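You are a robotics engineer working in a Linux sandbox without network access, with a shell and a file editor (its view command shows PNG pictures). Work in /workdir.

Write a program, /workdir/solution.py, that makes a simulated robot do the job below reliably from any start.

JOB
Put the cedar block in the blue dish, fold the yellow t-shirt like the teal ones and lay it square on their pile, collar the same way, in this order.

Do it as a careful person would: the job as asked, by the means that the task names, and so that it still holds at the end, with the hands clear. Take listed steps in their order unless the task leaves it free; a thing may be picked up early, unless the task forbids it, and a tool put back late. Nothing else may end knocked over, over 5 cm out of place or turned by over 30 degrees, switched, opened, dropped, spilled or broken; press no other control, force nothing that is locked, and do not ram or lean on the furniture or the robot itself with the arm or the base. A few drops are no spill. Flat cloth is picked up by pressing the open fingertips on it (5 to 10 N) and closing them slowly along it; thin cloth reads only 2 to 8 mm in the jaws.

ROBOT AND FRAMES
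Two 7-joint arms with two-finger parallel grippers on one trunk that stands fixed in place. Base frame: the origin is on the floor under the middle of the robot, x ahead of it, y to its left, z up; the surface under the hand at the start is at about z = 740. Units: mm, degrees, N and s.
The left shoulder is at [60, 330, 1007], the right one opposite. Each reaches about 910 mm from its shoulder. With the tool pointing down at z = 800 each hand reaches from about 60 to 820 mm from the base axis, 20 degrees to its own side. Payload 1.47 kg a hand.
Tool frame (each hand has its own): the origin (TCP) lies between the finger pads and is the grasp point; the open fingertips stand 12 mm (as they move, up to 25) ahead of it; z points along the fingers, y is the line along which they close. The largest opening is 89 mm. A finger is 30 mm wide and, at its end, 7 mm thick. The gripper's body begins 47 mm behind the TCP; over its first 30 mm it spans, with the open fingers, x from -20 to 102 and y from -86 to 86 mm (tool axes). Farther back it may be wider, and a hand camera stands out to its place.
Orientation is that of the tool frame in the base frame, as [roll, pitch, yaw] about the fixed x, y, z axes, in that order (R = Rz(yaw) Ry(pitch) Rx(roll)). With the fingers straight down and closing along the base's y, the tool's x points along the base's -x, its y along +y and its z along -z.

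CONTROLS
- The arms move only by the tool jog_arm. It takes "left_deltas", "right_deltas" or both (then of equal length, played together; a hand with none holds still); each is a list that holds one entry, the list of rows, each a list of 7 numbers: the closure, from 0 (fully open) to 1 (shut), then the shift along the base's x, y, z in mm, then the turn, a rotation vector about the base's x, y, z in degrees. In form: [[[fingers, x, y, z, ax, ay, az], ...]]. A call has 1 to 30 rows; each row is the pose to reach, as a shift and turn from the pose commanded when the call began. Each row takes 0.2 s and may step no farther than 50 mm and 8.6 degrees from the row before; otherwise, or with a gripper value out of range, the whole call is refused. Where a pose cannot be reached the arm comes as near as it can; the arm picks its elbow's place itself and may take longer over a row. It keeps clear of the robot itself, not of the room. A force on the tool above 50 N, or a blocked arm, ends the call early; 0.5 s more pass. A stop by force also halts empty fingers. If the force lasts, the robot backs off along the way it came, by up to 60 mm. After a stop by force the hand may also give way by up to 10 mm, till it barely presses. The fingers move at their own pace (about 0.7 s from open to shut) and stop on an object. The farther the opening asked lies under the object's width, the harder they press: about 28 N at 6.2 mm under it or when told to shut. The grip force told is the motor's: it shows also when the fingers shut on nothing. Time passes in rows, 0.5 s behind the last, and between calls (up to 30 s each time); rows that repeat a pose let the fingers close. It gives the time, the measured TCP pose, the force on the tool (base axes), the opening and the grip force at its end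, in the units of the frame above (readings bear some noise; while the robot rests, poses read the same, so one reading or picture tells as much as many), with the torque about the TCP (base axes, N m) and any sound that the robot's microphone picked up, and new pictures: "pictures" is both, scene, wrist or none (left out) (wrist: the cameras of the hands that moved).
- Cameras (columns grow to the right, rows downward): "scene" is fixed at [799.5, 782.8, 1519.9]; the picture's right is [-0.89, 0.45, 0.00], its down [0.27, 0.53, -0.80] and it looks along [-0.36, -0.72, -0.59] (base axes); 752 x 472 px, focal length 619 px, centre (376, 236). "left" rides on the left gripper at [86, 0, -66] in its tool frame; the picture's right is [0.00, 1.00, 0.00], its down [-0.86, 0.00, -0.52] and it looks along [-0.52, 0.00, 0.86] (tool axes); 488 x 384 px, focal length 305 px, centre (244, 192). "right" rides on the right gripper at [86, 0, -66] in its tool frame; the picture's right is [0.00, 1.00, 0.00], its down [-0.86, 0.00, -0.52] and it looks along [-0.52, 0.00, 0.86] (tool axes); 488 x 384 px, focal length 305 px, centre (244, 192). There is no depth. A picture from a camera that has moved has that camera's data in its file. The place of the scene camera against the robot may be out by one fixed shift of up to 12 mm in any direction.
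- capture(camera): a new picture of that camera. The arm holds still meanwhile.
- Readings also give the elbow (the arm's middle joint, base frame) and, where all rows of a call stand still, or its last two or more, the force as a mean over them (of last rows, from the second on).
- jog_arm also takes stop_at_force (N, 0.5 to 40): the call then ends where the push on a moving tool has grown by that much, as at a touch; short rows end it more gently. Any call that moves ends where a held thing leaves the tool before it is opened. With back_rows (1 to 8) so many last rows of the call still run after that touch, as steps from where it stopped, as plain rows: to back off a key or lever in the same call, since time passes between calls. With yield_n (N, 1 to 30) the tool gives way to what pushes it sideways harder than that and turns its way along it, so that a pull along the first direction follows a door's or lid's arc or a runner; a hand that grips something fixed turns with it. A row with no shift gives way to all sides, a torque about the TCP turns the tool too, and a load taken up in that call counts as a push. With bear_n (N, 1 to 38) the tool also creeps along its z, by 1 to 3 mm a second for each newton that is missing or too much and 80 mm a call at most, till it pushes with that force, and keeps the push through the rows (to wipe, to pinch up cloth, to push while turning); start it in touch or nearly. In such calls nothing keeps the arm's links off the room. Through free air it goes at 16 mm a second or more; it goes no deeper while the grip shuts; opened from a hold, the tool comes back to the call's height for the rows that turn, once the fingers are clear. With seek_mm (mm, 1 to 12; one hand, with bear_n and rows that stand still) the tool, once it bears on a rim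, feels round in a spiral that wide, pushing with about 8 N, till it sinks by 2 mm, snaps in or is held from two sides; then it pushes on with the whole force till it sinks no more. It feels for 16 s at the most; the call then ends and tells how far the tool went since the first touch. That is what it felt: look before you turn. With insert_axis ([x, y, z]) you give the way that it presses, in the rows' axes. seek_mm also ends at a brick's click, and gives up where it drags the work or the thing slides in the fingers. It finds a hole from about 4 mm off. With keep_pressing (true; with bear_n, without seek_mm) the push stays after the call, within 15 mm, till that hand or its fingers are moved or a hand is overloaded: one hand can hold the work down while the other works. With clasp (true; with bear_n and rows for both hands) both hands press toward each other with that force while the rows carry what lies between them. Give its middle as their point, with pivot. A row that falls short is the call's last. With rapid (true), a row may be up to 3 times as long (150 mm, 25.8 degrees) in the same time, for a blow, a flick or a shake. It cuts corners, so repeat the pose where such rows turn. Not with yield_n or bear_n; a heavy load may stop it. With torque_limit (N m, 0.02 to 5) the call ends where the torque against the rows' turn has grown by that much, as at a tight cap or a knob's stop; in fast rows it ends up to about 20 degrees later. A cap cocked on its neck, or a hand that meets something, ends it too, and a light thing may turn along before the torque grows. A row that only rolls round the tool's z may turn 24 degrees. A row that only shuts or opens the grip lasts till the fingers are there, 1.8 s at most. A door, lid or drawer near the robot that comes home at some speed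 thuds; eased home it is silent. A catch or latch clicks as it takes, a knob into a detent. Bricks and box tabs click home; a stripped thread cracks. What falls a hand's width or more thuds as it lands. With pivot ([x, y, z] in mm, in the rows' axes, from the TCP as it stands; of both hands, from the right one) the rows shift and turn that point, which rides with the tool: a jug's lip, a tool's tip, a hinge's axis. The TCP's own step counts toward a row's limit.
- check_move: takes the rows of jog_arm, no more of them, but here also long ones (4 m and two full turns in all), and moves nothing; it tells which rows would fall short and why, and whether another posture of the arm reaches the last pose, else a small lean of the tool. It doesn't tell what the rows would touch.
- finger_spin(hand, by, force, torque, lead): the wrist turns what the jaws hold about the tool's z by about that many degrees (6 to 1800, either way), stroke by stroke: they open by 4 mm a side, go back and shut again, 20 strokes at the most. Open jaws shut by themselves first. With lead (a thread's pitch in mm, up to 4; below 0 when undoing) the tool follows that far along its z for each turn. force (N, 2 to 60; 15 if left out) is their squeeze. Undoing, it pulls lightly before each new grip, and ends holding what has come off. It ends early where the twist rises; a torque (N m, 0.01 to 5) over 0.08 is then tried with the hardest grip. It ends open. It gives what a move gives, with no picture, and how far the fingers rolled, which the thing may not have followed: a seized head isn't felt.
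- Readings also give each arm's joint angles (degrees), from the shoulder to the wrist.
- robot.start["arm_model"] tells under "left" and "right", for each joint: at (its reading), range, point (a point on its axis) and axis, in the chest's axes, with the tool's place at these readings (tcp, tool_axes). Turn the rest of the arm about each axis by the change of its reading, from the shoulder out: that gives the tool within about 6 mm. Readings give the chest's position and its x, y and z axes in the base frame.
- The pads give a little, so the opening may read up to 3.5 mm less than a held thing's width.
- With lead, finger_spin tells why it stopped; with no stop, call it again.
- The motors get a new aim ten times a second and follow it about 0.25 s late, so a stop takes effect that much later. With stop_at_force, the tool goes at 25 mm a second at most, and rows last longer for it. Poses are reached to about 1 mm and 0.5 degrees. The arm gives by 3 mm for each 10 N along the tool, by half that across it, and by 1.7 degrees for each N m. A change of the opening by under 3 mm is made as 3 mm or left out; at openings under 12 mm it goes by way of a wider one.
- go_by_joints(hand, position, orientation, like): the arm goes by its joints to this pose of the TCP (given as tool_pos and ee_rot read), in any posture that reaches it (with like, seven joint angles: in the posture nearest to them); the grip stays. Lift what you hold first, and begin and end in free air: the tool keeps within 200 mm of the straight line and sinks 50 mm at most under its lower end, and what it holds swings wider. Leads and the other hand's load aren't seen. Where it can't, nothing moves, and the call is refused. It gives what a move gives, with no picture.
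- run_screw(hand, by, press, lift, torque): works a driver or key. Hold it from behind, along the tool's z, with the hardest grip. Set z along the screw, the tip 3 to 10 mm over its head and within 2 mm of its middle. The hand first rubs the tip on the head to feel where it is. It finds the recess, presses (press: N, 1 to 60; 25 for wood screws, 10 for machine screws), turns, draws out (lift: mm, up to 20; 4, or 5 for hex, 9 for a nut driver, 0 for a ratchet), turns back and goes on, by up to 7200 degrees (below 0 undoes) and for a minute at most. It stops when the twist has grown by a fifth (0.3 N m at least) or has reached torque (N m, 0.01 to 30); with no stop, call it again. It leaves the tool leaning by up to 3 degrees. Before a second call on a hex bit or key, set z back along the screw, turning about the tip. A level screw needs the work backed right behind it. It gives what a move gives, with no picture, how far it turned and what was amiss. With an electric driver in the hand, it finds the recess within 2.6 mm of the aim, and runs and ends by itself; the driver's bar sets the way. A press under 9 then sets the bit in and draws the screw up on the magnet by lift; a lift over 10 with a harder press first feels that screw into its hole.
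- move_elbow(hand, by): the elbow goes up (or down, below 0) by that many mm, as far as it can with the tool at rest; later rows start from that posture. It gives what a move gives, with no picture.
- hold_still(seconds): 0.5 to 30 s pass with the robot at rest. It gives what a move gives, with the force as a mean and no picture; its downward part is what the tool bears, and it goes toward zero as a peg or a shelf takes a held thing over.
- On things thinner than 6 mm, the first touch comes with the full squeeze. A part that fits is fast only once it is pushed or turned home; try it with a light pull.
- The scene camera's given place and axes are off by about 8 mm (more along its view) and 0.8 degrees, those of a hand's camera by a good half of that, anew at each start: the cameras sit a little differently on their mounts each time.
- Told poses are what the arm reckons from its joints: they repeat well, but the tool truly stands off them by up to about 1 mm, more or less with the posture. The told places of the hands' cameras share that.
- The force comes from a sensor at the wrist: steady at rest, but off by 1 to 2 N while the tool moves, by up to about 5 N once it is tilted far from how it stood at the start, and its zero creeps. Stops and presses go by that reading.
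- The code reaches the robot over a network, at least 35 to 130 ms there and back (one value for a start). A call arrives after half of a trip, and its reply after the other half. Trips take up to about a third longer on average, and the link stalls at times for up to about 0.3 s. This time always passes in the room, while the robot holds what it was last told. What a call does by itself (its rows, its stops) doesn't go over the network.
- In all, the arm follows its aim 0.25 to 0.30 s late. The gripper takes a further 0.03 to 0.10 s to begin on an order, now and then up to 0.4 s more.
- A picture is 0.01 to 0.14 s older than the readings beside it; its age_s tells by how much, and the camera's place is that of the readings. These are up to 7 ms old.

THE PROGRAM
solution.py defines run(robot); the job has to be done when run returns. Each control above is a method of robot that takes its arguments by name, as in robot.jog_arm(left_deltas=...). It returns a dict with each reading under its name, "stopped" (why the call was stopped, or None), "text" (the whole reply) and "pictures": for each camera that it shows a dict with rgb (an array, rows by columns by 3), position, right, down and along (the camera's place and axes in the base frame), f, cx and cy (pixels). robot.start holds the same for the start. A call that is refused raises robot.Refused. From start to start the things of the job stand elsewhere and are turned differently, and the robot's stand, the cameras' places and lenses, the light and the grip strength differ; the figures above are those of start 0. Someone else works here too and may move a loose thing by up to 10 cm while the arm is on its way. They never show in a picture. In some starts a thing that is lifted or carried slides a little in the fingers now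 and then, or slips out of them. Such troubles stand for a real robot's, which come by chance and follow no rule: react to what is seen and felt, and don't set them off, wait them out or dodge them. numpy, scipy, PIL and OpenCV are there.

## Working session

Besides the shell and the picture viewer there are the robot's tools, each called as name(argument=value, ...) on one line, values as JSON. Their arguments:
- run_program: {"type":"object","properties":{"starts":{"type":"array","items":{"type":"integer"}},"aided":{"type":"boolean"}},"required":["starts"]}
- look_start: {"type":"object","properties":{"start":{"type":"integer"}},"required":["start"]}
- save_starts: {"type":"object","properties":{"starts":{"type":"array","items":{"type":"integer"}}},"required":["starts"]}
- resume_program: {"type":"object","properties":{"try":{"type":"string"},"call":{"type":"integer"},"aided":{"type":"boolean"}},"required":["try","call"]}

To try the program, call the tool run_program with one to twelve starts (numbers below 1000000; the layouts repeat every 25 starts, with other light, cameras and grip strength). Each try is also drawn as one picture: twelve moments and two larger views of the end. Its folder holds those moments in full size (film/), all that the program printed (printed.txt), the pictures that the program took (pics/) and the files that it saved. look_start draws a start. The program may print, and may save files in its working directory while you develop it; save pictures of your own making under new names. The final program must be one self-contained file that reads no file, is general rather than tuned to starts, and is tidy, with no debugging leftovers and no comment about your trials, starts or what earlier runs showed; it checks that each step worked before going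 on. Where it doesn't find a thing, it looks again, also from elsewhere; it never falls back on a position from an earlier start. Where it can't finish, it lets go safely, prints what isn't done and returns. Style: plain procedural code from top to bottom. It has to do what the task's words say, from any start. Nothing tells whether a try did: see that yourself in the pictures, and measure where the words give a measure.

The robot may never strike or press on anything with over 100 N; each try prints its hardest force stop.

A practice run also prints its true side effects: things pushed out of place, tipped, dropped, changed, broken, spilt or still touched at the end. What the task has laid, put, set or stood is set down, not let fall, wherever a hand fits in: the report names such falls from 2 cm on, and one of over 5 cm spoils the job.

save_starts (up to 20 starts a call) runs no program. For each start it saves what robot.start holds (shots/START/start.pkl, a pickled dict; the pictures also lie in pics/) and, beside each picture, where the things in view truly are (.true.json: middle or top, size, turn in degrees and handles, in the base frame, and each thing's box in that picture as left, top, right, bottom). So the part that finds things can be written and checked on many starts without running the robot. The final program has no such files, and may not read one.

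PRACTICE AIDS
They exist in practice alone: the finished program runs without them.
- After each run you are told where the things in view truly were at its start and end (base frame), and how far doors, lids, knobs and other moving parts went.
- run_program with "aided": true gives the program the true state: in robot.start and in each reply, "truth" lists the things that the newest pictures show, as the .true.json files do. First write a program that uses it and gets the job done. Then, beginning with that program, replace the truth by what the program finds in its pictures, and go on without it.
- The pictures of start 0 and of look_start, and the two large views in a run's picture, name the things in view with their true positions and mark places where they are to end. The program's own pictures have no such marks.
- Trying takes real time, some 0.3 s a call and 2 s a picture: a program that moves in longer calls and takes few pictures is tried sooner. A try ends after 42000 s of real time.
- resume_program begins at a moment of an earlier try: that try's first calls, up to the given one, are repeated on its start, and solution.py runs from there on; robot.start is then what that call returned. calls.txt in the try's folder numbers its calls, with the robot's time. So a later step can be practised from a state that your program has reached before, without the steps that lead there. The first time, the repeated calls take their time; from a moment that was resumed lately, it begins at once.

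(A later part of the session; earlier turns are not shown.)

View /workdir/tmp/m0.png

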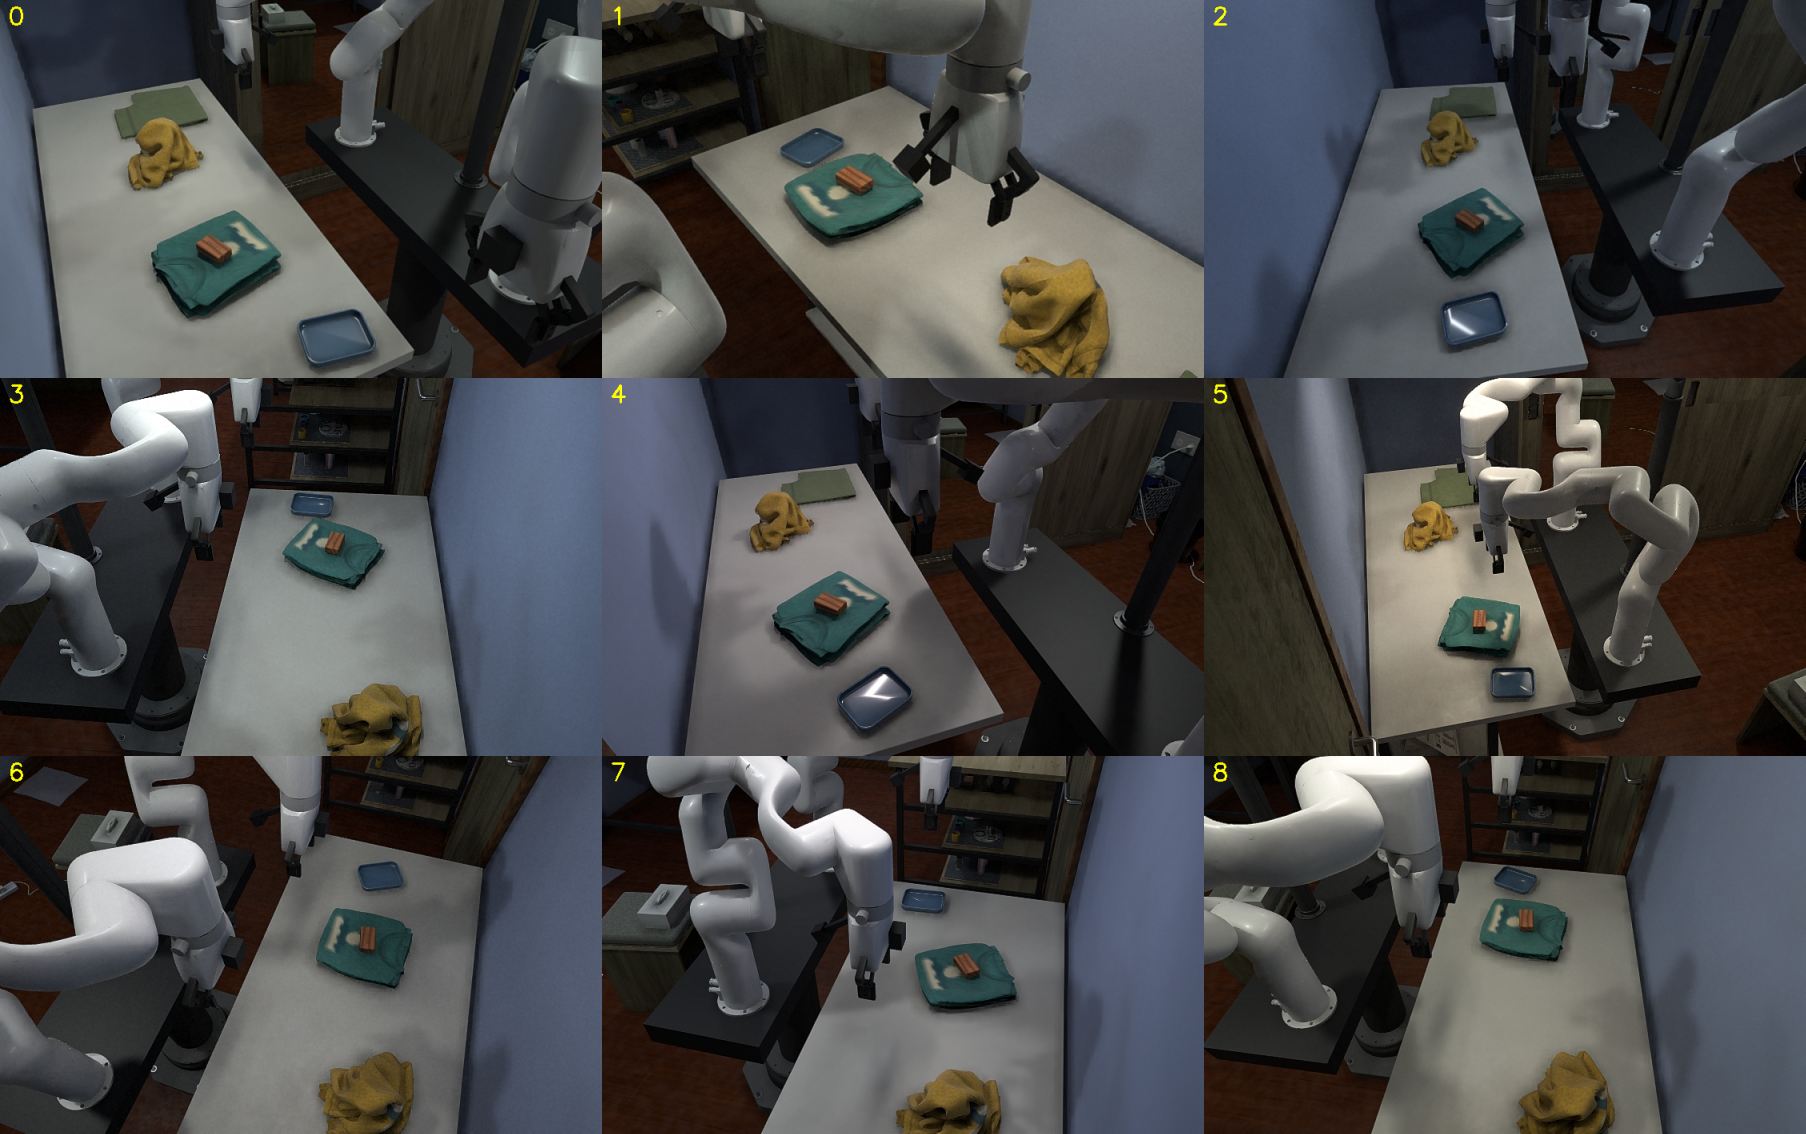

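View /workdir/tmp/m1.png

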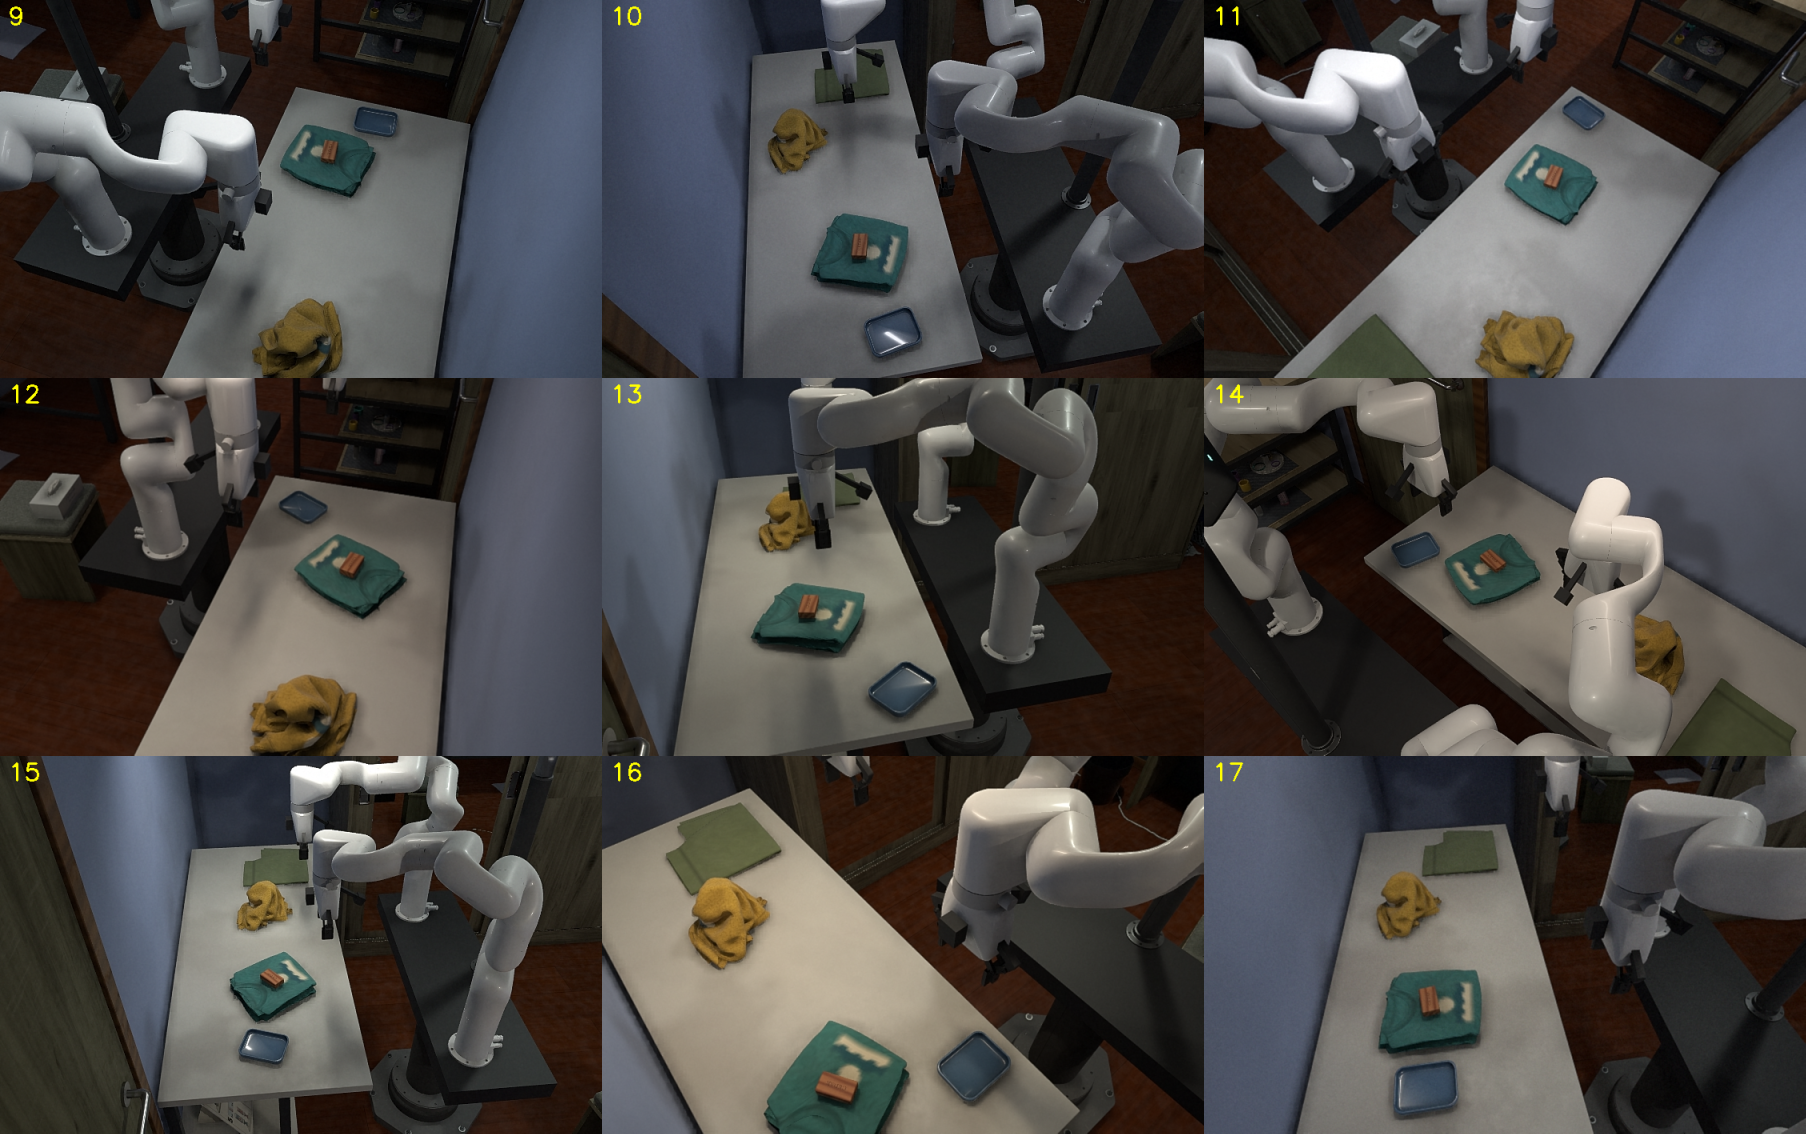

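View /workdir/tmp/m2.png

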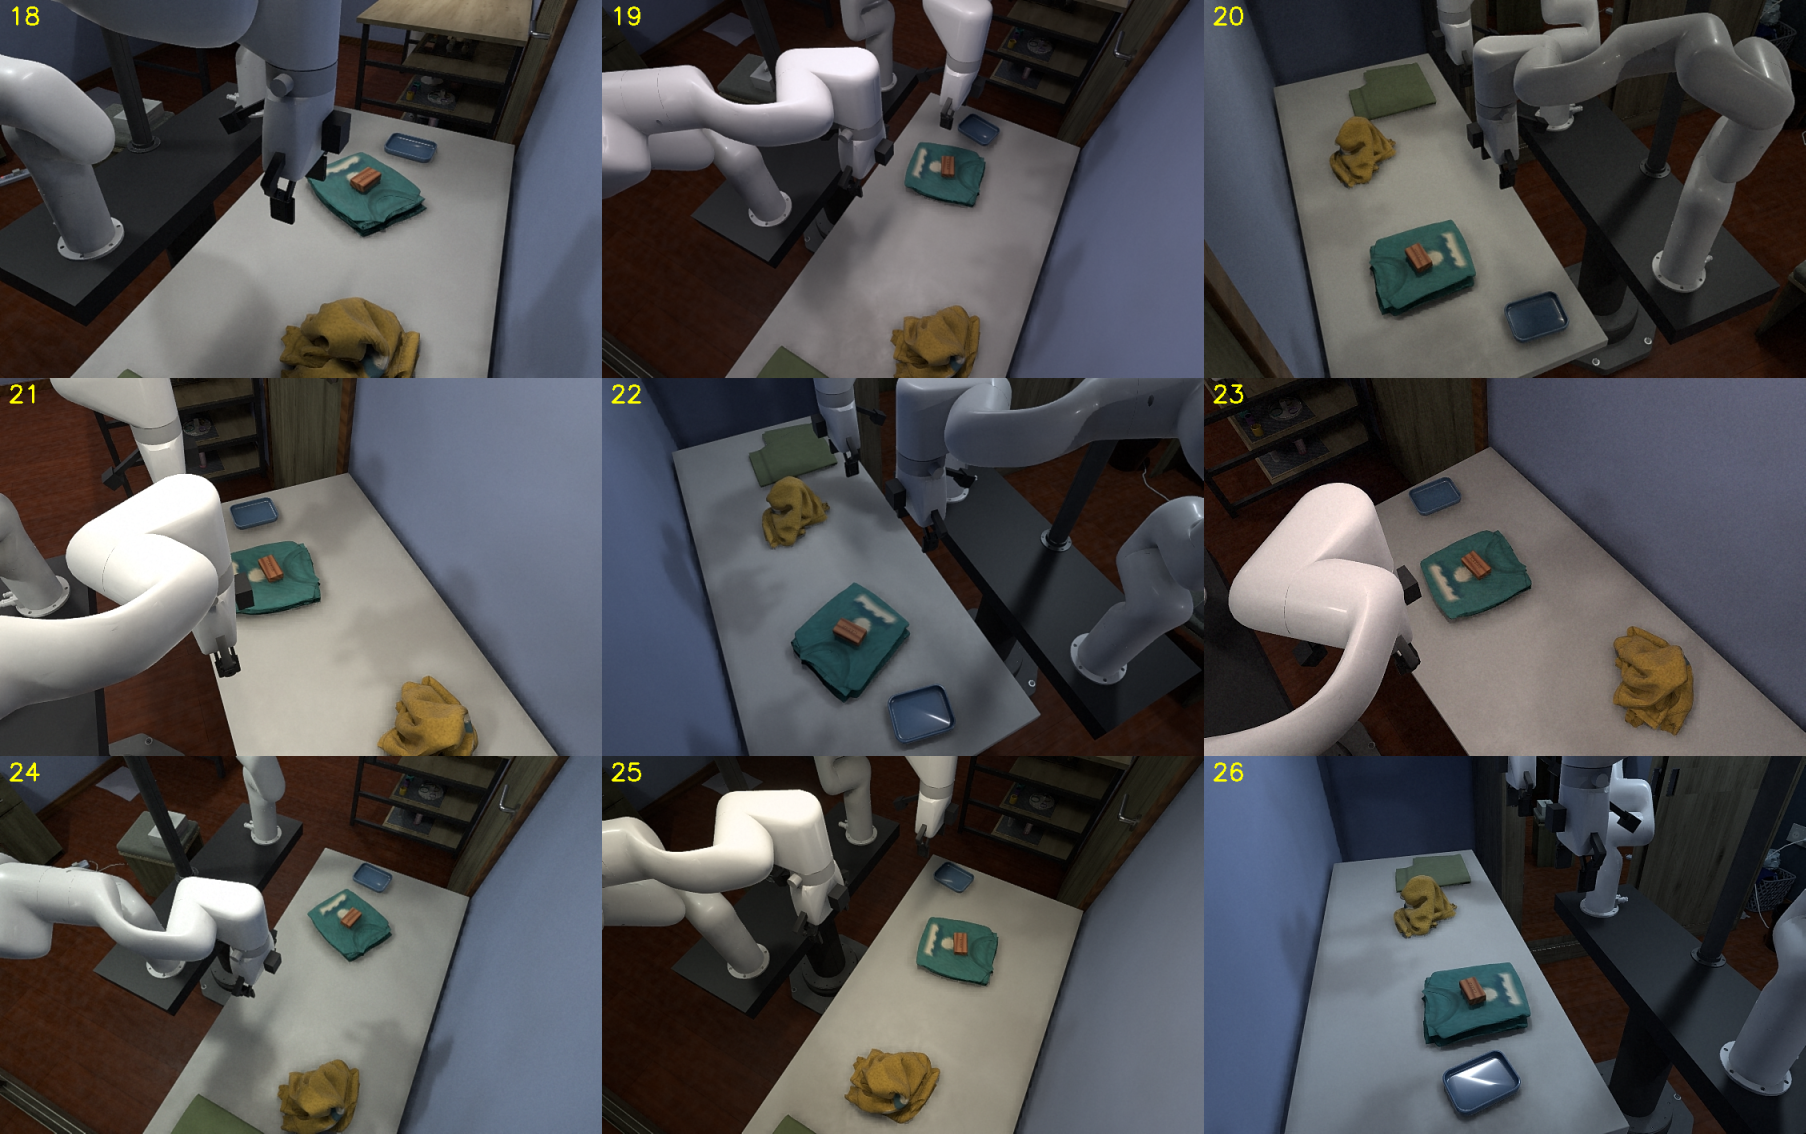

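```bash
cd /workdir; cat > tmp/ortho.py <<'E'
import pickle, numpy as np, cv2, json
def ortho(p,z=740,x0=100,x1=1100,y0=-1400,y1=700,s=4):
    xs=np.arange(x1,x0,-s); ys=np.arange(y1,y0,-s)
    X,Y=np.meshgrid(xs,ys,indexing='ij')
    P=np.stack([X,Y,np.full_like(X,z)],-1)-p['position']
    d=P@p['along']; u=p['cx']+p['f']*(P@p['right'])/d; v=p['cy']+p['f']*(P@p['down'])/d
    u[d<1]=-9
    return cv2.remap(p['rgb'],u.astype('f4'),v.astype('f4'),cv2.INTER_LINEAR)[:,:,::-1].copy()
ims=[]
for s in range(25):
    d=pickle.load(open(f'shots/{s}/start.pkl','rb'))
    im=ortho(d['pictures']['scene'])
    if s+25<40:
        im2=ortho(pickle.load(open(f'shots/{s+25}/start.pkl','rb'))['pictures']['scene'])
        m=im.sum(-1)==0; im[m]=im2[m]
    for sy in (330,-330):
        cv2.circle(im,((700-sy)//4,(1100-60)//4),700//4,(0,0,255),1)
    cv2.putText(im,str(s),(10,30),0,1,(0,255,255),2)
    ims.append(im)
ims+= [ims[0]*0]*3
cv2.imwrite('tmp/o.png',np.vstack([np.hstack(ims[i*4:i*4+4]) for i in range(7)]))
for s in range(25):
    t=json.load(open(f'shots/{s}/pics/000_scene.true.json'))['things']
    for x in t:
        if 'neck' in x:
            c=np.array(x['centre']); n=np.array(x['neck'])-c
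            print(s,round(np.degrees(np.arctan2(n[1],n[0]))),round(np.hypot(*n[:2])),[ (np.array(o)-c).tolist() for o in x['own_corners']])
E
python3 tmp/ortho.py
```

```text
0 -133 106 [[23.0, 77.0, -33.0], [23.0, -1.0, -34.0], [-100.0, 8.0, -34.0], [85.0, 41.0, -32.0]]
1 -115 106 [[-2.0, 81.0, -33.0], [22.0, 6.0, -34.0], [-97.0, -24.0, -34.0], [68.0, 66.0, -32.0]]
2 -116 106 [[-1.0, 81.0, -33.0], [22.0, 6.0, -34.0], [-98.0, -23.0, -34.0], [68.0, 65.0, -32.0]]
3 -133 106 [[23.0, 78.0, -33.0], [23.0, 0.0, -34.0], [-100.0, 7.0, -34.0], [85.0, 42.0, -32.0]]
4 -121 106 [[6.0, 81.0, -33.0], [23.0, 4.0, -34.0], [-99.0, -14.0, -34.0], [74.0, 59.0, -32.0]]
5 -135 107 [[25.0, 76.0, -33.0], [23.0, -2.0, -34.0], [-100.0, 11.0, -34.0], [86.0, 39.0, -32.0]]
6 -122 106 [[7.0, 80.0, -33.0], [23.0, 4.0, -34.0], [-99.0, -13.0, -34.0], [75.0, 58.0, -32.0]]
7 -119 107 [[3.0, 80.0, -33.0], [22.0, 4.0, -34.0], [-99.0, -17.0, -34.0], [72.0, 60.0, -32.0]]
8 -100 106 [[-23.0, 78.0, -33.0], [20.0, 12.0, -34.0], [-88.0, -48.0, -34.0], [49.0, 82.0, -32.0]]
9 -102 106 [[-21.0, 78.0, -33.0], [20.0, 11.0, -34.0], [-90.0, -45.0, -34.0], [51.0, 80.0, -32.0]]
10 -109 107 [[-11.0, 80.0, -33.0], [21.0, 9.0, -34.0], [-94.0, -36.0, -34.0], [60.0, 73.0, -32.0]]
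11 -123 106 [[9.0, 80.0, -33.0], [23.0, 3.0, -34.0], [-100.0, -10.0, -34.0], [76.0, 56.0, -32.0]]
12 -132 106 [[21.0, 78.0, -33.0], [23.0, 0.0, -34.0], [-100.0, 5.0, -34.0], [84.0, 44.0, -32.0]]
13 -116 106 [[-1.0, 81.0, -33.0], [22.0, 6.0, -34.0], [-98.0, -23.0, -34.0], [69.0, 65.0, -32.0]]
14 -117 107 [[1.0, 81.0, -33.0], [22.0, 5.0, -34.0], [-98.0, -20.0, -34.0], [70.0, 63.0, -32.0]]
15 -132 106 [[22.0, 78.0, -34.0], [23.0, 0.0, -35.0], [-100.0, 5.0, -35.0], [84.0, 44.0, -33.0]]
16 -120 106 [[6.0, 81.0, -33.0], [23.0, 4.0, -34.0], [-99.0, -15.0, -34.0], [74.0, 59.0, -32.0]]
17 -110 106 [[-10.0, 81.0, -33.0], [21.0, 9.0, -34.0], [-95.0, -33.0, -34.0], [61.0, 73.0, -32.0]]
18 -130 107 [[19.0, 78.0, -33.0], [23.0, 0.0, -34.0], [-101.0, 2.0, -34.0], [82.0, 46.0, -32.0]]
19 -116 106 [[-1.0, 81.0, -33.0], [22.0, 6.0, -34.0], [-98.0, -23.0, -34.0], [69.0, 65.0, -32.0]]
20 -113 107 [[-4.0, 80.0, -33.0], [22.0, 7.0, -34.0], [-96.0, -27.0, -34.0], [66.0, 67.0, -32.0]]
21 -116 106 [[-1.0, 81.0, -33.0], [22.0, 6.0, -34.0], [-98.0, -23.0, -34.0], [69.0, 65.0, -32.0]]
22 -132 105 [[22.0, 78.0, -33.0], [23.0, 0.0, -34.0], [-100.0, 6.0, -34.0], [85.0, 44.0, -32.0]]
23 -111 106 [[-8.0, 80.0, -33.0], [21.0, 8.0, -34.0], [-96.0, -31.0, -34.0], [63.0, 71.0, -32.0]]
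24 -115 106 [[-2.0, 81.0, -33.0], [22.0, 7.0, -34.0], [-97.0, -24.0, -34.0], [68.0, 66.0, -32.0]]
```

View /workdir/tmp/o.png

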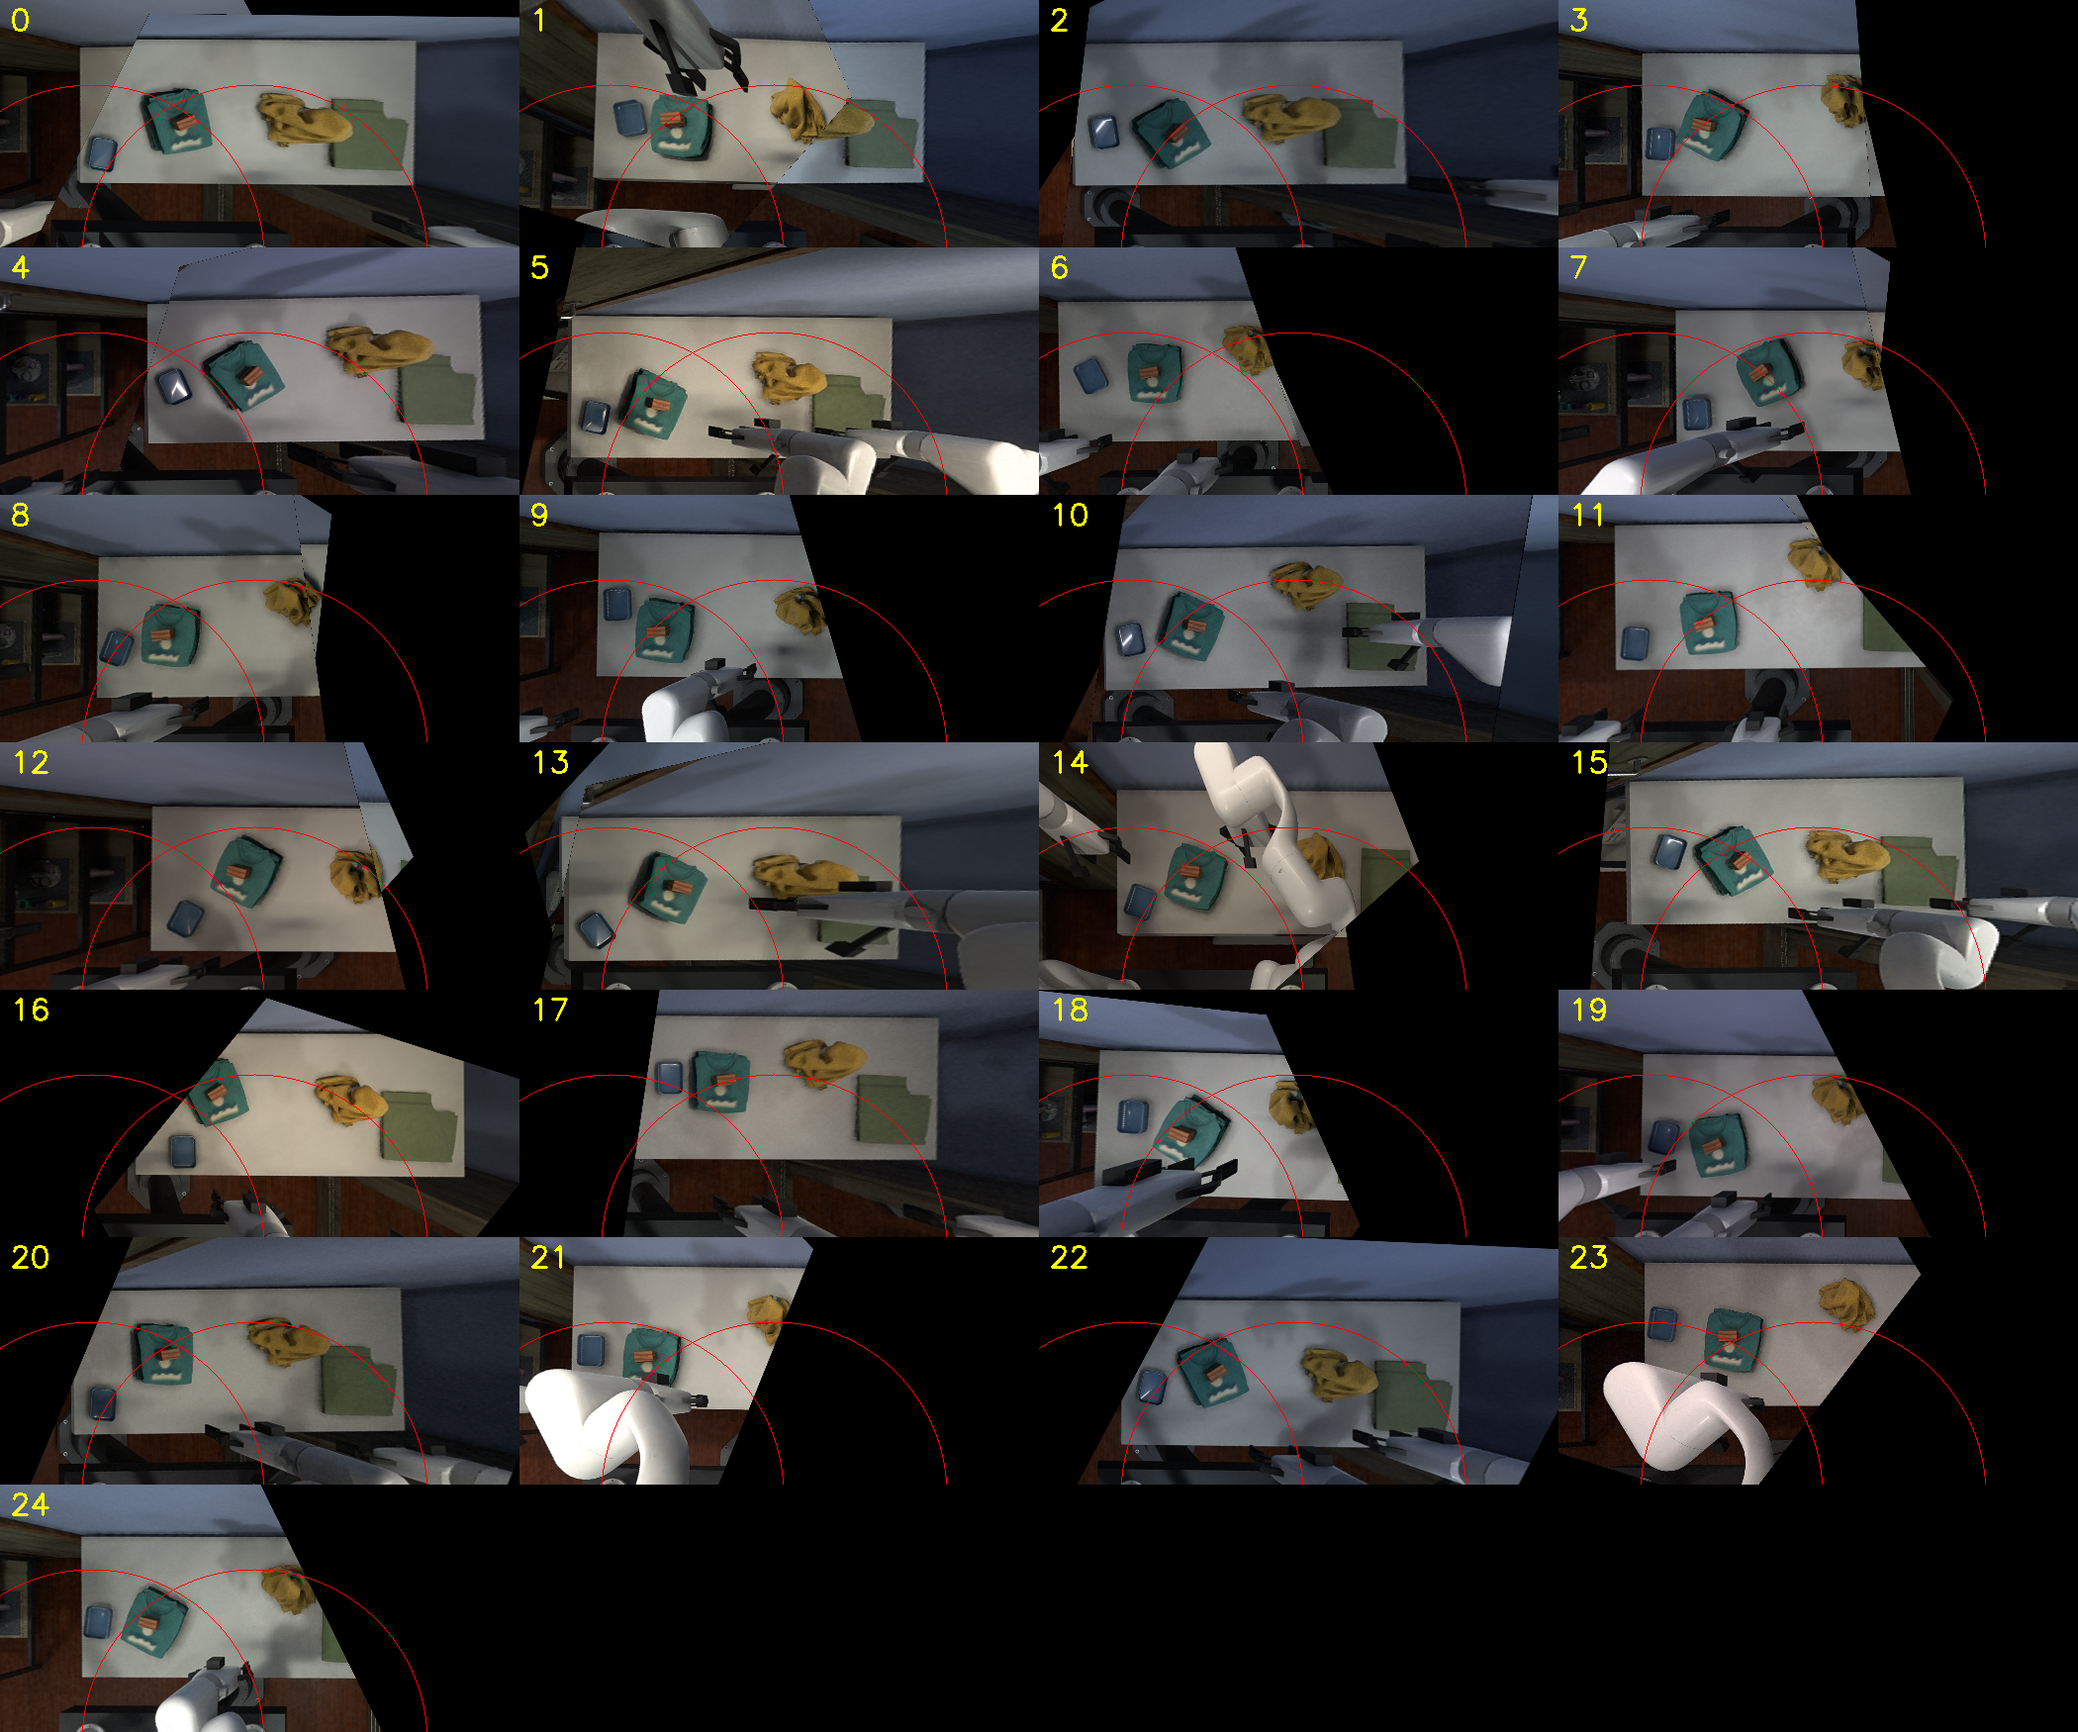

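```bash
cd /workdir; mkdir -p dev; cat > dev/lib0.py <<'E'
import time, pickle
import numpy as np
import cv2
from scipy.spatial.transform import Rotation as Rot

S = {}
HANDS = ("left", "right")

def note(reply):
    S["last"] = reply
    for h in HANDS:
        if h + "_tool_pos" in reply:
            S[h] = (np.array(reply[h + "_tool_pos"], float), Rot.from_euler("xyz", reply[h + "_ee_rot"], degrees=True))
    return reply

def begin(robot):
    S["robot"] = robot
    note(robot.start)
    S["grip"] = {h: (1.0 if robot.start[h + "_grip_width"] < 15 else 1 - robot.start[h + "_grip_width"] / 89 if robot.start[h + "_grip_width"] < 86 else 0.0) for h in HANDS}
    S["n"] = 0

def down(yaw=0.0, lean=0.0, towards=0.0):
    """fingers down, turned by yaw, then leaning so that they point by lean degrees to the azimuth towards"""
    t = np.radians(towards)
    return Rot.from_rotvec(np.radians(lean) * np.array([np.sin(t), -np.cos(t), 0])) * Rot.from_euler("xyz", [180, 0, 180 + yaw], degrees=True)

def play(paths, pictures="none", **kw):
    """paths: hand -> list of (grip, pos, rot), one per row"""
    n = max(len(p) for p in paths.values())
    base = {h: S[h] for h in paths}
    for i in range(0, n, 30):
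        args = {}
        for h, p in paths.items():
            p = p + [p[-1]] * (n - len(p))
            part = p[i:i + 30]
            args[h + "_deltas"] = [[[float(g), *map(float, q - base[h][0]), *map(float, (r * base[h][1].inv()).as_rotvec(degrees=True))] for g, q, r in part]]
            base[h] = part[-1][1:]
            S["grip"][h] = part[-1][0]
        reply = note(S["robot"].jog_arm(pictures=pictures if i + 30 >= n else "none", **args, **kw))
        if reply["stopped"]:
            print("stopped:", reply["stopped"])
            break
    return reply

def move(left=None, right=None, step=40, turn=8, hold=0, **kw):
    """each: list of waypoints (pos|None, rot|None, grip|None); both hands pass their waypoints together"""
    ways = {h: w for h, w in (("left", left), ("right", right)) if w}
    paths = {h: [] for h in ways}
    now = {h: (S[h][0], S[h][1], S["grip"][h]) for h in ways}
    for k in range(max(len(w) for w in ways.values())):
        goal = {}
        n = 1
        for h, w in ways.items():
            p, r, g = (list(w[k]) + [None, None])[:3] if k < len(w) else (None, None, None)
            goal[h] = (now[h][0] if p is None else np.array(p, float), now[h][1] if r is None else r, now[h][2] if g is None else g)
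            n = max(n, int(np.ceil(np.linalg.norm(goal[h][0] - now[h][0]) / step)), int(np.ceil(np.degrees((goal[h][1] * now[h][1].inv()).magnitude()) / turn)))
        for h in ways:
            rv = (goal[h][1] * now[h][1].inv()).as_rotvec()
            for i in range(1, n + 1):
                t = i / n
                paths[h].append((now[h][2] + t * (goal[h][2] - now[h][2]), now[h][0] + t * (goal[h][0] - now[h][0]), Rot.from_rotvec(t * rv) * now[h][1]))
        now = goal
    for h in ways:
        paths[h] += [paths[h][-1]] * hold
    return play(paths, **kw)

def snap(cam, name=None):
    r = note(S["robot"].capture(camera=cam))
    if name: pickle.dump((r["pictures"][cam], r.get("truth")), open(name + ".pkl", "wb"))
    return r["pictures"][cam]

def thing(name, reply=None):
    for t in (reply or S["last"]).get("truth", []):
        if t["name"] == name and "centre" in t:
            return t

def tell(tag, h="right"):
    r = S["last"]
    print(f"[{tag}] t={r.get('time_s')} real={time.time()-S.setdefault('t0',time.time()):.0f}", h, r.get(h+"_tool_pos"), r.get(h+"_ee_rot"), "F", r.get(h+"_contact_force"), "w", r.get(h+"_grip_width"), "g", r.get(h+"_grasp_force"), "J", r.get(h+"_joint angles"))
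E
cat > dev/e1.py <<'E'
def run(robot):
    begin(robot)
    tell("start")
    print(robot.start["truth"])
    sh = thing("yellow t-shirt", robot.start)
    c = np.array(sh["centre"])
    r = move(right=[([c[0]-130, c[1], 1030], down())], pictures="wrist"); tell("look")
    print(r["text"]); print(r.keys())
    move(right=[([c[0]-100, c[1]+330, 1050], down())], pictures="wrist"); tell("look2")
    move(right=[([c[0]-100, c[1], 950], down())], pictures="wrist"); tell("look3")
    n = np.array(sh["neck"])
    move(right=[([n[0]-40, n[1], 880], down())], pictures="wrist"); tell("look4")
    move(right=[([c[0], c[1], 900], down()), ([c[0], c[1], 810],)], pictures="wrist"); tell("down")
    move(right=[(None, None, 1.0)], hold=2); tell("shut")
    move(right=[([c[0]-60, c[1]+100, 1250],)], pictures="both"); tell("up")
    print(thing("yellow t-shirt"))
    note(robot.hold_still(seconds=2)); tell("still")
    snap("scene"); tell("snap")
    print(thing("yellow t-shirt"))
E
cat dev/lib0.py dev/e1.py > solution.py
```

```text
(no output)
```

run_program(starts=[0], aided=true)

```text
start 0: the program ran to its end; ended at 22 s after 9 calls; force stops 0; side effects: wash tee is still touched; picture: runs/004_start0/film.png
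truly, at the start (base frame, mm): cedar block middle [618.0, 11.0, 791.0], turned -66.0 degrees; blue dish top [479.0, 289.0, 744.0], turned 80.0 degrees; yellow t-shirt middle [624.0, -431.0, 775.0], its own corners (two of the hem, then the upper outer ends) [[647.0, -354.0, 742.0], [647.0, -432.0, 741.0], [524.0, -423.0, 741.0], [709.0, -390.0, 743.0]], the middle of its top edge [551.0, -508.0, 742.0], 17% lying open; blue dish middle [479.0, 289.0, 749.0], turned 170.0 degrees
truly, at the end (base frame, mm): cedar block middle [618.0, 11.0, 791.0], turned -66.0 degrees; blue dish top [479.0, 289.0, 744.0], turned 80.0 degrees; yellow t-shirt middle [563.0, -327.0, 1148.0], its own corners (two of the hem, then the upper outer ends) [[553.0, -289.0, 1059.0], [581.0, -341.0, 1122.0], [481.0, -375.0, 1072.0], [577.0, -283.0, 982.0]], the middle of its top edge [584.0, -383.0, 1038.0], 13% lying open; blue dish middle [479.0, 289.0, 749.0], turned 170.0 degrees
299.9]
right joints allow a turn about the tool's z of: [60.0, -340.0]
chest position: [0.0, 0.0, 1006.9]
chest axes: [[1.0, 0.0, 0.0], [0.0, 1.0, 0.0], [0.0, 0.0, 1.0]]
dict_keys(['stopped', 'text', 'time_s', 'left_tool_pos', 'left_ee_rot', 'left_contact_force', 'left_wrist_torque', 'left_grip_width', 'left_grasp_force', 'left_joint angles', 'left_elbow', 'right_tool_pos', 'right_ee_rot', 'right_contact_force', 'right_wrist_torque', 'right_grip_width', 'right_grasp_force', 'right_joint angles', 'right_elbow', "right joints allow a turn about the tool's z of", 'chest position', 'chest axes', 'truth', 'pictures'])
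[look2] t=5.6 real=15 right [524.0, -102.5, 1050.6] [-180.0, 0.0, -179.9] F [0.0, 0.0, 0.0] w 88.7 g 0.1 J [-88.9, -46.3, 82.3, 91.0, 46.0, 94.8, 175.0]
[look3] t=8.9 real=25 right [524.6, -430.5, 949.5] [179.9, -0.1, 179.7] F [-0.1, 0.0, 0.0] w 88.7 g 0.0 J [-113.3, -38.5, 86.0, 114.6, 40.5, 73.5, 138.1]
[look4] t=10.2 real=29 right [510.7, -507.2, 879.6] [179.8, -0.1, 179.9] F [0.3, 0.1, 0.1] w 88.7 g 0.1 J [-129.6, -39.6, 97.8, 118.2, 44.7, 64.0, 127.0]
[down] t=12.3 real=52 right [624.7, -431.6, 810.2] [-179.7, 0.2, -179.8] F [-0.2, -0.3, 0.4] w 88.7 g 0.3 J [-139.7, -54.0, 114.8, 98.9, 54.1, 64.4, 137.7]
[shut] t=15.4 real=167 right [624.2, -431.1, 810.6] [-179.6, 0.2, -179.8] F [-0.1, 0.3, 0.5] w 16.4 g 24.7 J [-139.5, -54.0, 114.6, 99.1, 54.1, 64.4, 137.7]
[up] t=19.6 real=341 right [562.2, -331.6, 1248.8] [-179.6, 0.5, -179.8] F [0.0, -0.6, -1.0] w 16.4 g 24.4 J [-167.8, -42.0, 78.6, 16.4, 82.4, 138.0, 167.0]
{'name': 'yellow t-shirt', 'centre': [563.0, -326.0, 1147.0], 'corners': [[454.0, -328.0, 1131.0], [471.0, -383.0, 1086.0], [693.0, -324.0, 1028.0], [566.0, -252.0, 1061.0]], 'top_z': 1268.0, 'own_corners': [[554.0, -287.0, 1060.0], [581.0, -341.0, 1121.0], [478.0, -369.0, 1071.0], [578.0, -281.0, 982.0]], 'lies_open': 0.13, 'neck': [587.0, -380.0, 1036.0]}
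[still] t=22.2 real=424 right [562.3, -330.6, 1249.4] [-179.5, 0.6, -179.7] F [-0.1, -0.1, -0.8] w 16.4 g 24.3 J [-167.9, -42.0, 78.7, 16.0, 82.6, 137.9, 167.1]
[snap] t=None real=428 right None None F None w None g None J None
{'name': 'yellow t-shirt', 'centre': [563.0, -327.0, 1148.0], 'corners': [[452.0, -326.0, 1132.0], [476.0, -388.0, 1086.0], [693.0, -326.0, 1027.0], [565.0, -253.0, 1061.0]], 'top_z': 1268.0, 'own_corners': [[553.0, -289.0, 1059.0], [581.0, -341.0, 1122.0], [481.0, -375.0, 1072.0], [577.0, -283.0, 982.0]], 'lies_open': 0.13, 'neck': [584.0, -383.0, 1038.0]}
```

```bash
cd /workdir; ls -R runs/004_start0; cat runs/004_start0/calls.txt; head -c 5000 runs/004_start0/printed.txt
```

```text
runs/004_start0:
calls.txt
film
film.png
pics
printed.txt
solution.py

runs/004_start0/film:
00_0s.png
01_0s.png
02_6s.png
03_6s.png
04_12s.png
05_12s.png
06_20s.png
07_20s.png
08_22s.png
09_22s.png
10_22s.png
11_22s.png

runs/004_start0/pics:
000_left.json
000_left.png
000_right.json
000_right.png
000_scene.json
000_scene.png
001_right.json
001_right.png
002_right.json
002_right.png
004_right.json
004_right.png
005_right.json
005_right.png
006_right.json
006_right.png
009_right.json
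009_right.png
009_scene.json
009_scene.png
011_scene.json
011_scene.png
1 2.3 s jog_arm
2 5.6 s jog_arm
3 8.9 s jog_arm
4 10.2 s jog_arm
5 12.3 s jog_arm
6 15.4 s jog_arm
7 19.6 s jog_arm
8 22.2 s hold_still
9 22.4 s capture
[start] t=0.0 real=-0 right [422.2, -326.4, 1006.2] [-180.0, 0.0, -179.9] F [0.0, 0.0, 0.0] w 88.7 g 0.1 J [-58.8, -36.0, 47.7, 130.9, 26.6, 76.6, 156.2]
[{'name': 'cedar block', 'centre': [618.0, 11.0, 791.0], 'size': [70.0, 40.0, 20.0], 'yaw': -66.0, 'tilt': 0, 'foot_top_z': [781.0, 801.0]}, {'name': 'blue dish', 'top': [479.0, 289.0, 744.0], 'size': [82.0, 112.0], 'yaw': 80.0}, {'name': 'yellow t-shirt', 'centre': [624.0, -431.0, 775.0], 'corners': [[533.0, -380.0, 746.0], [538.0, -516.0, 747.0], [697.0, -489.0, 750.0], [716.0, -342.0, 744.0]], 'top_z': 868.0, 'own_corners': [[647.0, -354.0, 742.0], [647.0, -432.0, 741.0], [524.0, -423.0, 741.0], [709.0, -390.0, 743.0]], 'lies_open': 0.17, 'neck': [551.0, -508.0, 742.0]}, {'name': 'blue dish', 'centre': [479.0, 289.0, 749.0], 'size': [130.0, 100.0, 18.0], 'yaw': 170.0, 'tilt': 0, 'foot_top_z': [740.0, 758.0]}]
[look] t=2.3 real=6 right [493.5, -430.2, 1030.2] [-180.0, 0.1, -179.9] F [-0.1, -0.2, 0.0] w 88.7 g 0.1 J [-73.0, -12.1, 55.1, 113.5, 10.3, 73.7, 158.4]
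time_s: 2.3
left_tool_pos: [405.4, 530.7, 1065.4]
left_ee_rot: [179.8, -0.2, 179.8]
left_contact_force: [0.0, -0.2, 0.1]
left_wrist_torque: [0.03, 0.0, 0.0]
left_grip_width: 88.7
left_grasp_force: 0.1
left_joint angles: [-29.1, -15.4, -0.7, 116.7, -0.5, 78.8, 150.1]
left_elbow: [36.1, 317.2, 1302.9]
right_tool_pos: [493.5, -430.2, 1030.2]
right_ee_rot: [-180.0, 0.1, -179.9]
right_contact_force: [-0.1, -0.2, 0.0]
right_wrist_torque: [0.03, -0.02, 0.0]
right_grip_width: 88.7
right_grasp_force: 0.1
right_joint angles: [-73.0, -12.1, 55.1, 113.5, 10.3, 73.7, 158.4]
right_elbow: [92.0, -286.8, 1299.9]
right joints allow a turn about the tool's z of: [60.0, -340.0]
chest position: [0.0, 0.0, 1006.9]
chest axes: [[1.0, 0.0, 0.0], [0.0, 1.0, 0.0], [0.0, 0.0, 1.0]]
dict_keys(['stopped', 'text', 'time_s', 'left_tool_pos', 'left_ee_rot', 'left_contact_force', 'left_wrist_torque', 'left_grip_width', 'left_grasp_force', 'left_joint angles', 'left_elbow', 'right_tool_pos', 'right_ee_rot', 'right_contact_force', 'right_wrist_torque', 'right_grip_width', 'right_grasp_force', 'right_joint angles', 'right_elbow', "right joints allow a turn about the tool's z of", 'chest position', 'chest axes', 'truth', 'pictures'])
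[look2] t=5.6 real=15 right [524.0, -102.5, 1050.6] [-180.0, 0.0, -179.9] F [0.0, 0.0, 0.0] w 88.7 g 0.1 J [-88.9, -46.3, 82.3, 91.0, 46.0, 94.8, 175.0]
[look3] t=8.9 real=25 right [524.6, -430.5, 949.5] [179.9, -0.1, 179.7] F [-0.1, 0.0, 0.0] w 88.7 g 0.0 J [-113.3, -38.5, 86.0, 114.6, 40.5, 73.5, 138.1]
[look4] t=10.2 real=29 right [510.7, -507.2, 879.6] [179.8, -0.1, 179.9] F [0.3, 0.1, 0.1] w 88.7 g 0.1 J [-129.6, -39.6, 97.8, 118.2, 44.7, 64.0, 127.0]
[down] t=12.3 real=52 right [624.7, -431.6, 810.2] [-179.7, 0.2, -179.8] F [-0.2, -0.3, 0.4] w 88.7 g 0.3 J [-139.7, -54.0, 114.8, 98.9, 54.1, 64.4, 137.7]
[shut] t=15.4 real=167 right [624.2, -431.1, 810.6] [-179.6, 0.2, -179.8] F [-0.1, 0.3, 0.5] w 16.4 g 24.7 J [-139.5, -54.0, 114.6, 99.1, 54.1, 64.4, 137.7]
[up] t=19.6 real=341 right [562.2, -331.6, 1248.8] [-179.6, 0.5, -179.8] F [0.0, -0.6, -1.0] w 16.4 g 24.4 J [-167.8, -42.0, 78.6, 16.4, 82.4, 138.0, 167.0]
{'name': 'yellow t-shirt', 'centre': [563.0, -326.0, 1147.0], 'corners': [[454.0, -328.0, 1131.0], [471.0, -383.0, 1086.0], [693.0, -324.0, 1028.0], [566.0, -252.0, 1061.0]], 'top_z': 1268.0, 'own_corners': [[554.0, -287.0, 1060.0], [581.0, -341.0, 1121.0], [478.0, -369.0, 1071.0], [578.0, -281.0, 982.0]], 'lies_open': 0.13, 'neck': [587.0, -380.0, 1036.0]}
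[still] t=22.2 real=424 right [562.3, -330.6, 1249.4] [-179.5, 0.6, -179.7] F [-0.1, -0.1, -0.8] w 16.4 g 24.3 J [-167.9, -42.0, 78.7, 16.0, 82.6, 137.9, 167.1]
[snap] t=None real=428 right None None F None w None g None J None
{'name': 'yellow t-shirt', 'centre': [563.0, -327.0, 1148.0], 'corners': [[452.0, -326.0, 1132.0], [476.0, -388.0, 1086.0], [693.0, -326.0, 1027.0], [565.0, -253.0, 1061.0]], 'top_z': 1268.0, 'own_corners': [[553.0, -289.0, 1059.0], [581.0, -341.0, 1122.0], [481.0, -375.0, 1072.0], [577.0, -283.0, 982.0]], 'lies_open': 0.13, 'neck': [584.0, -383.0, 1038.0]}
```

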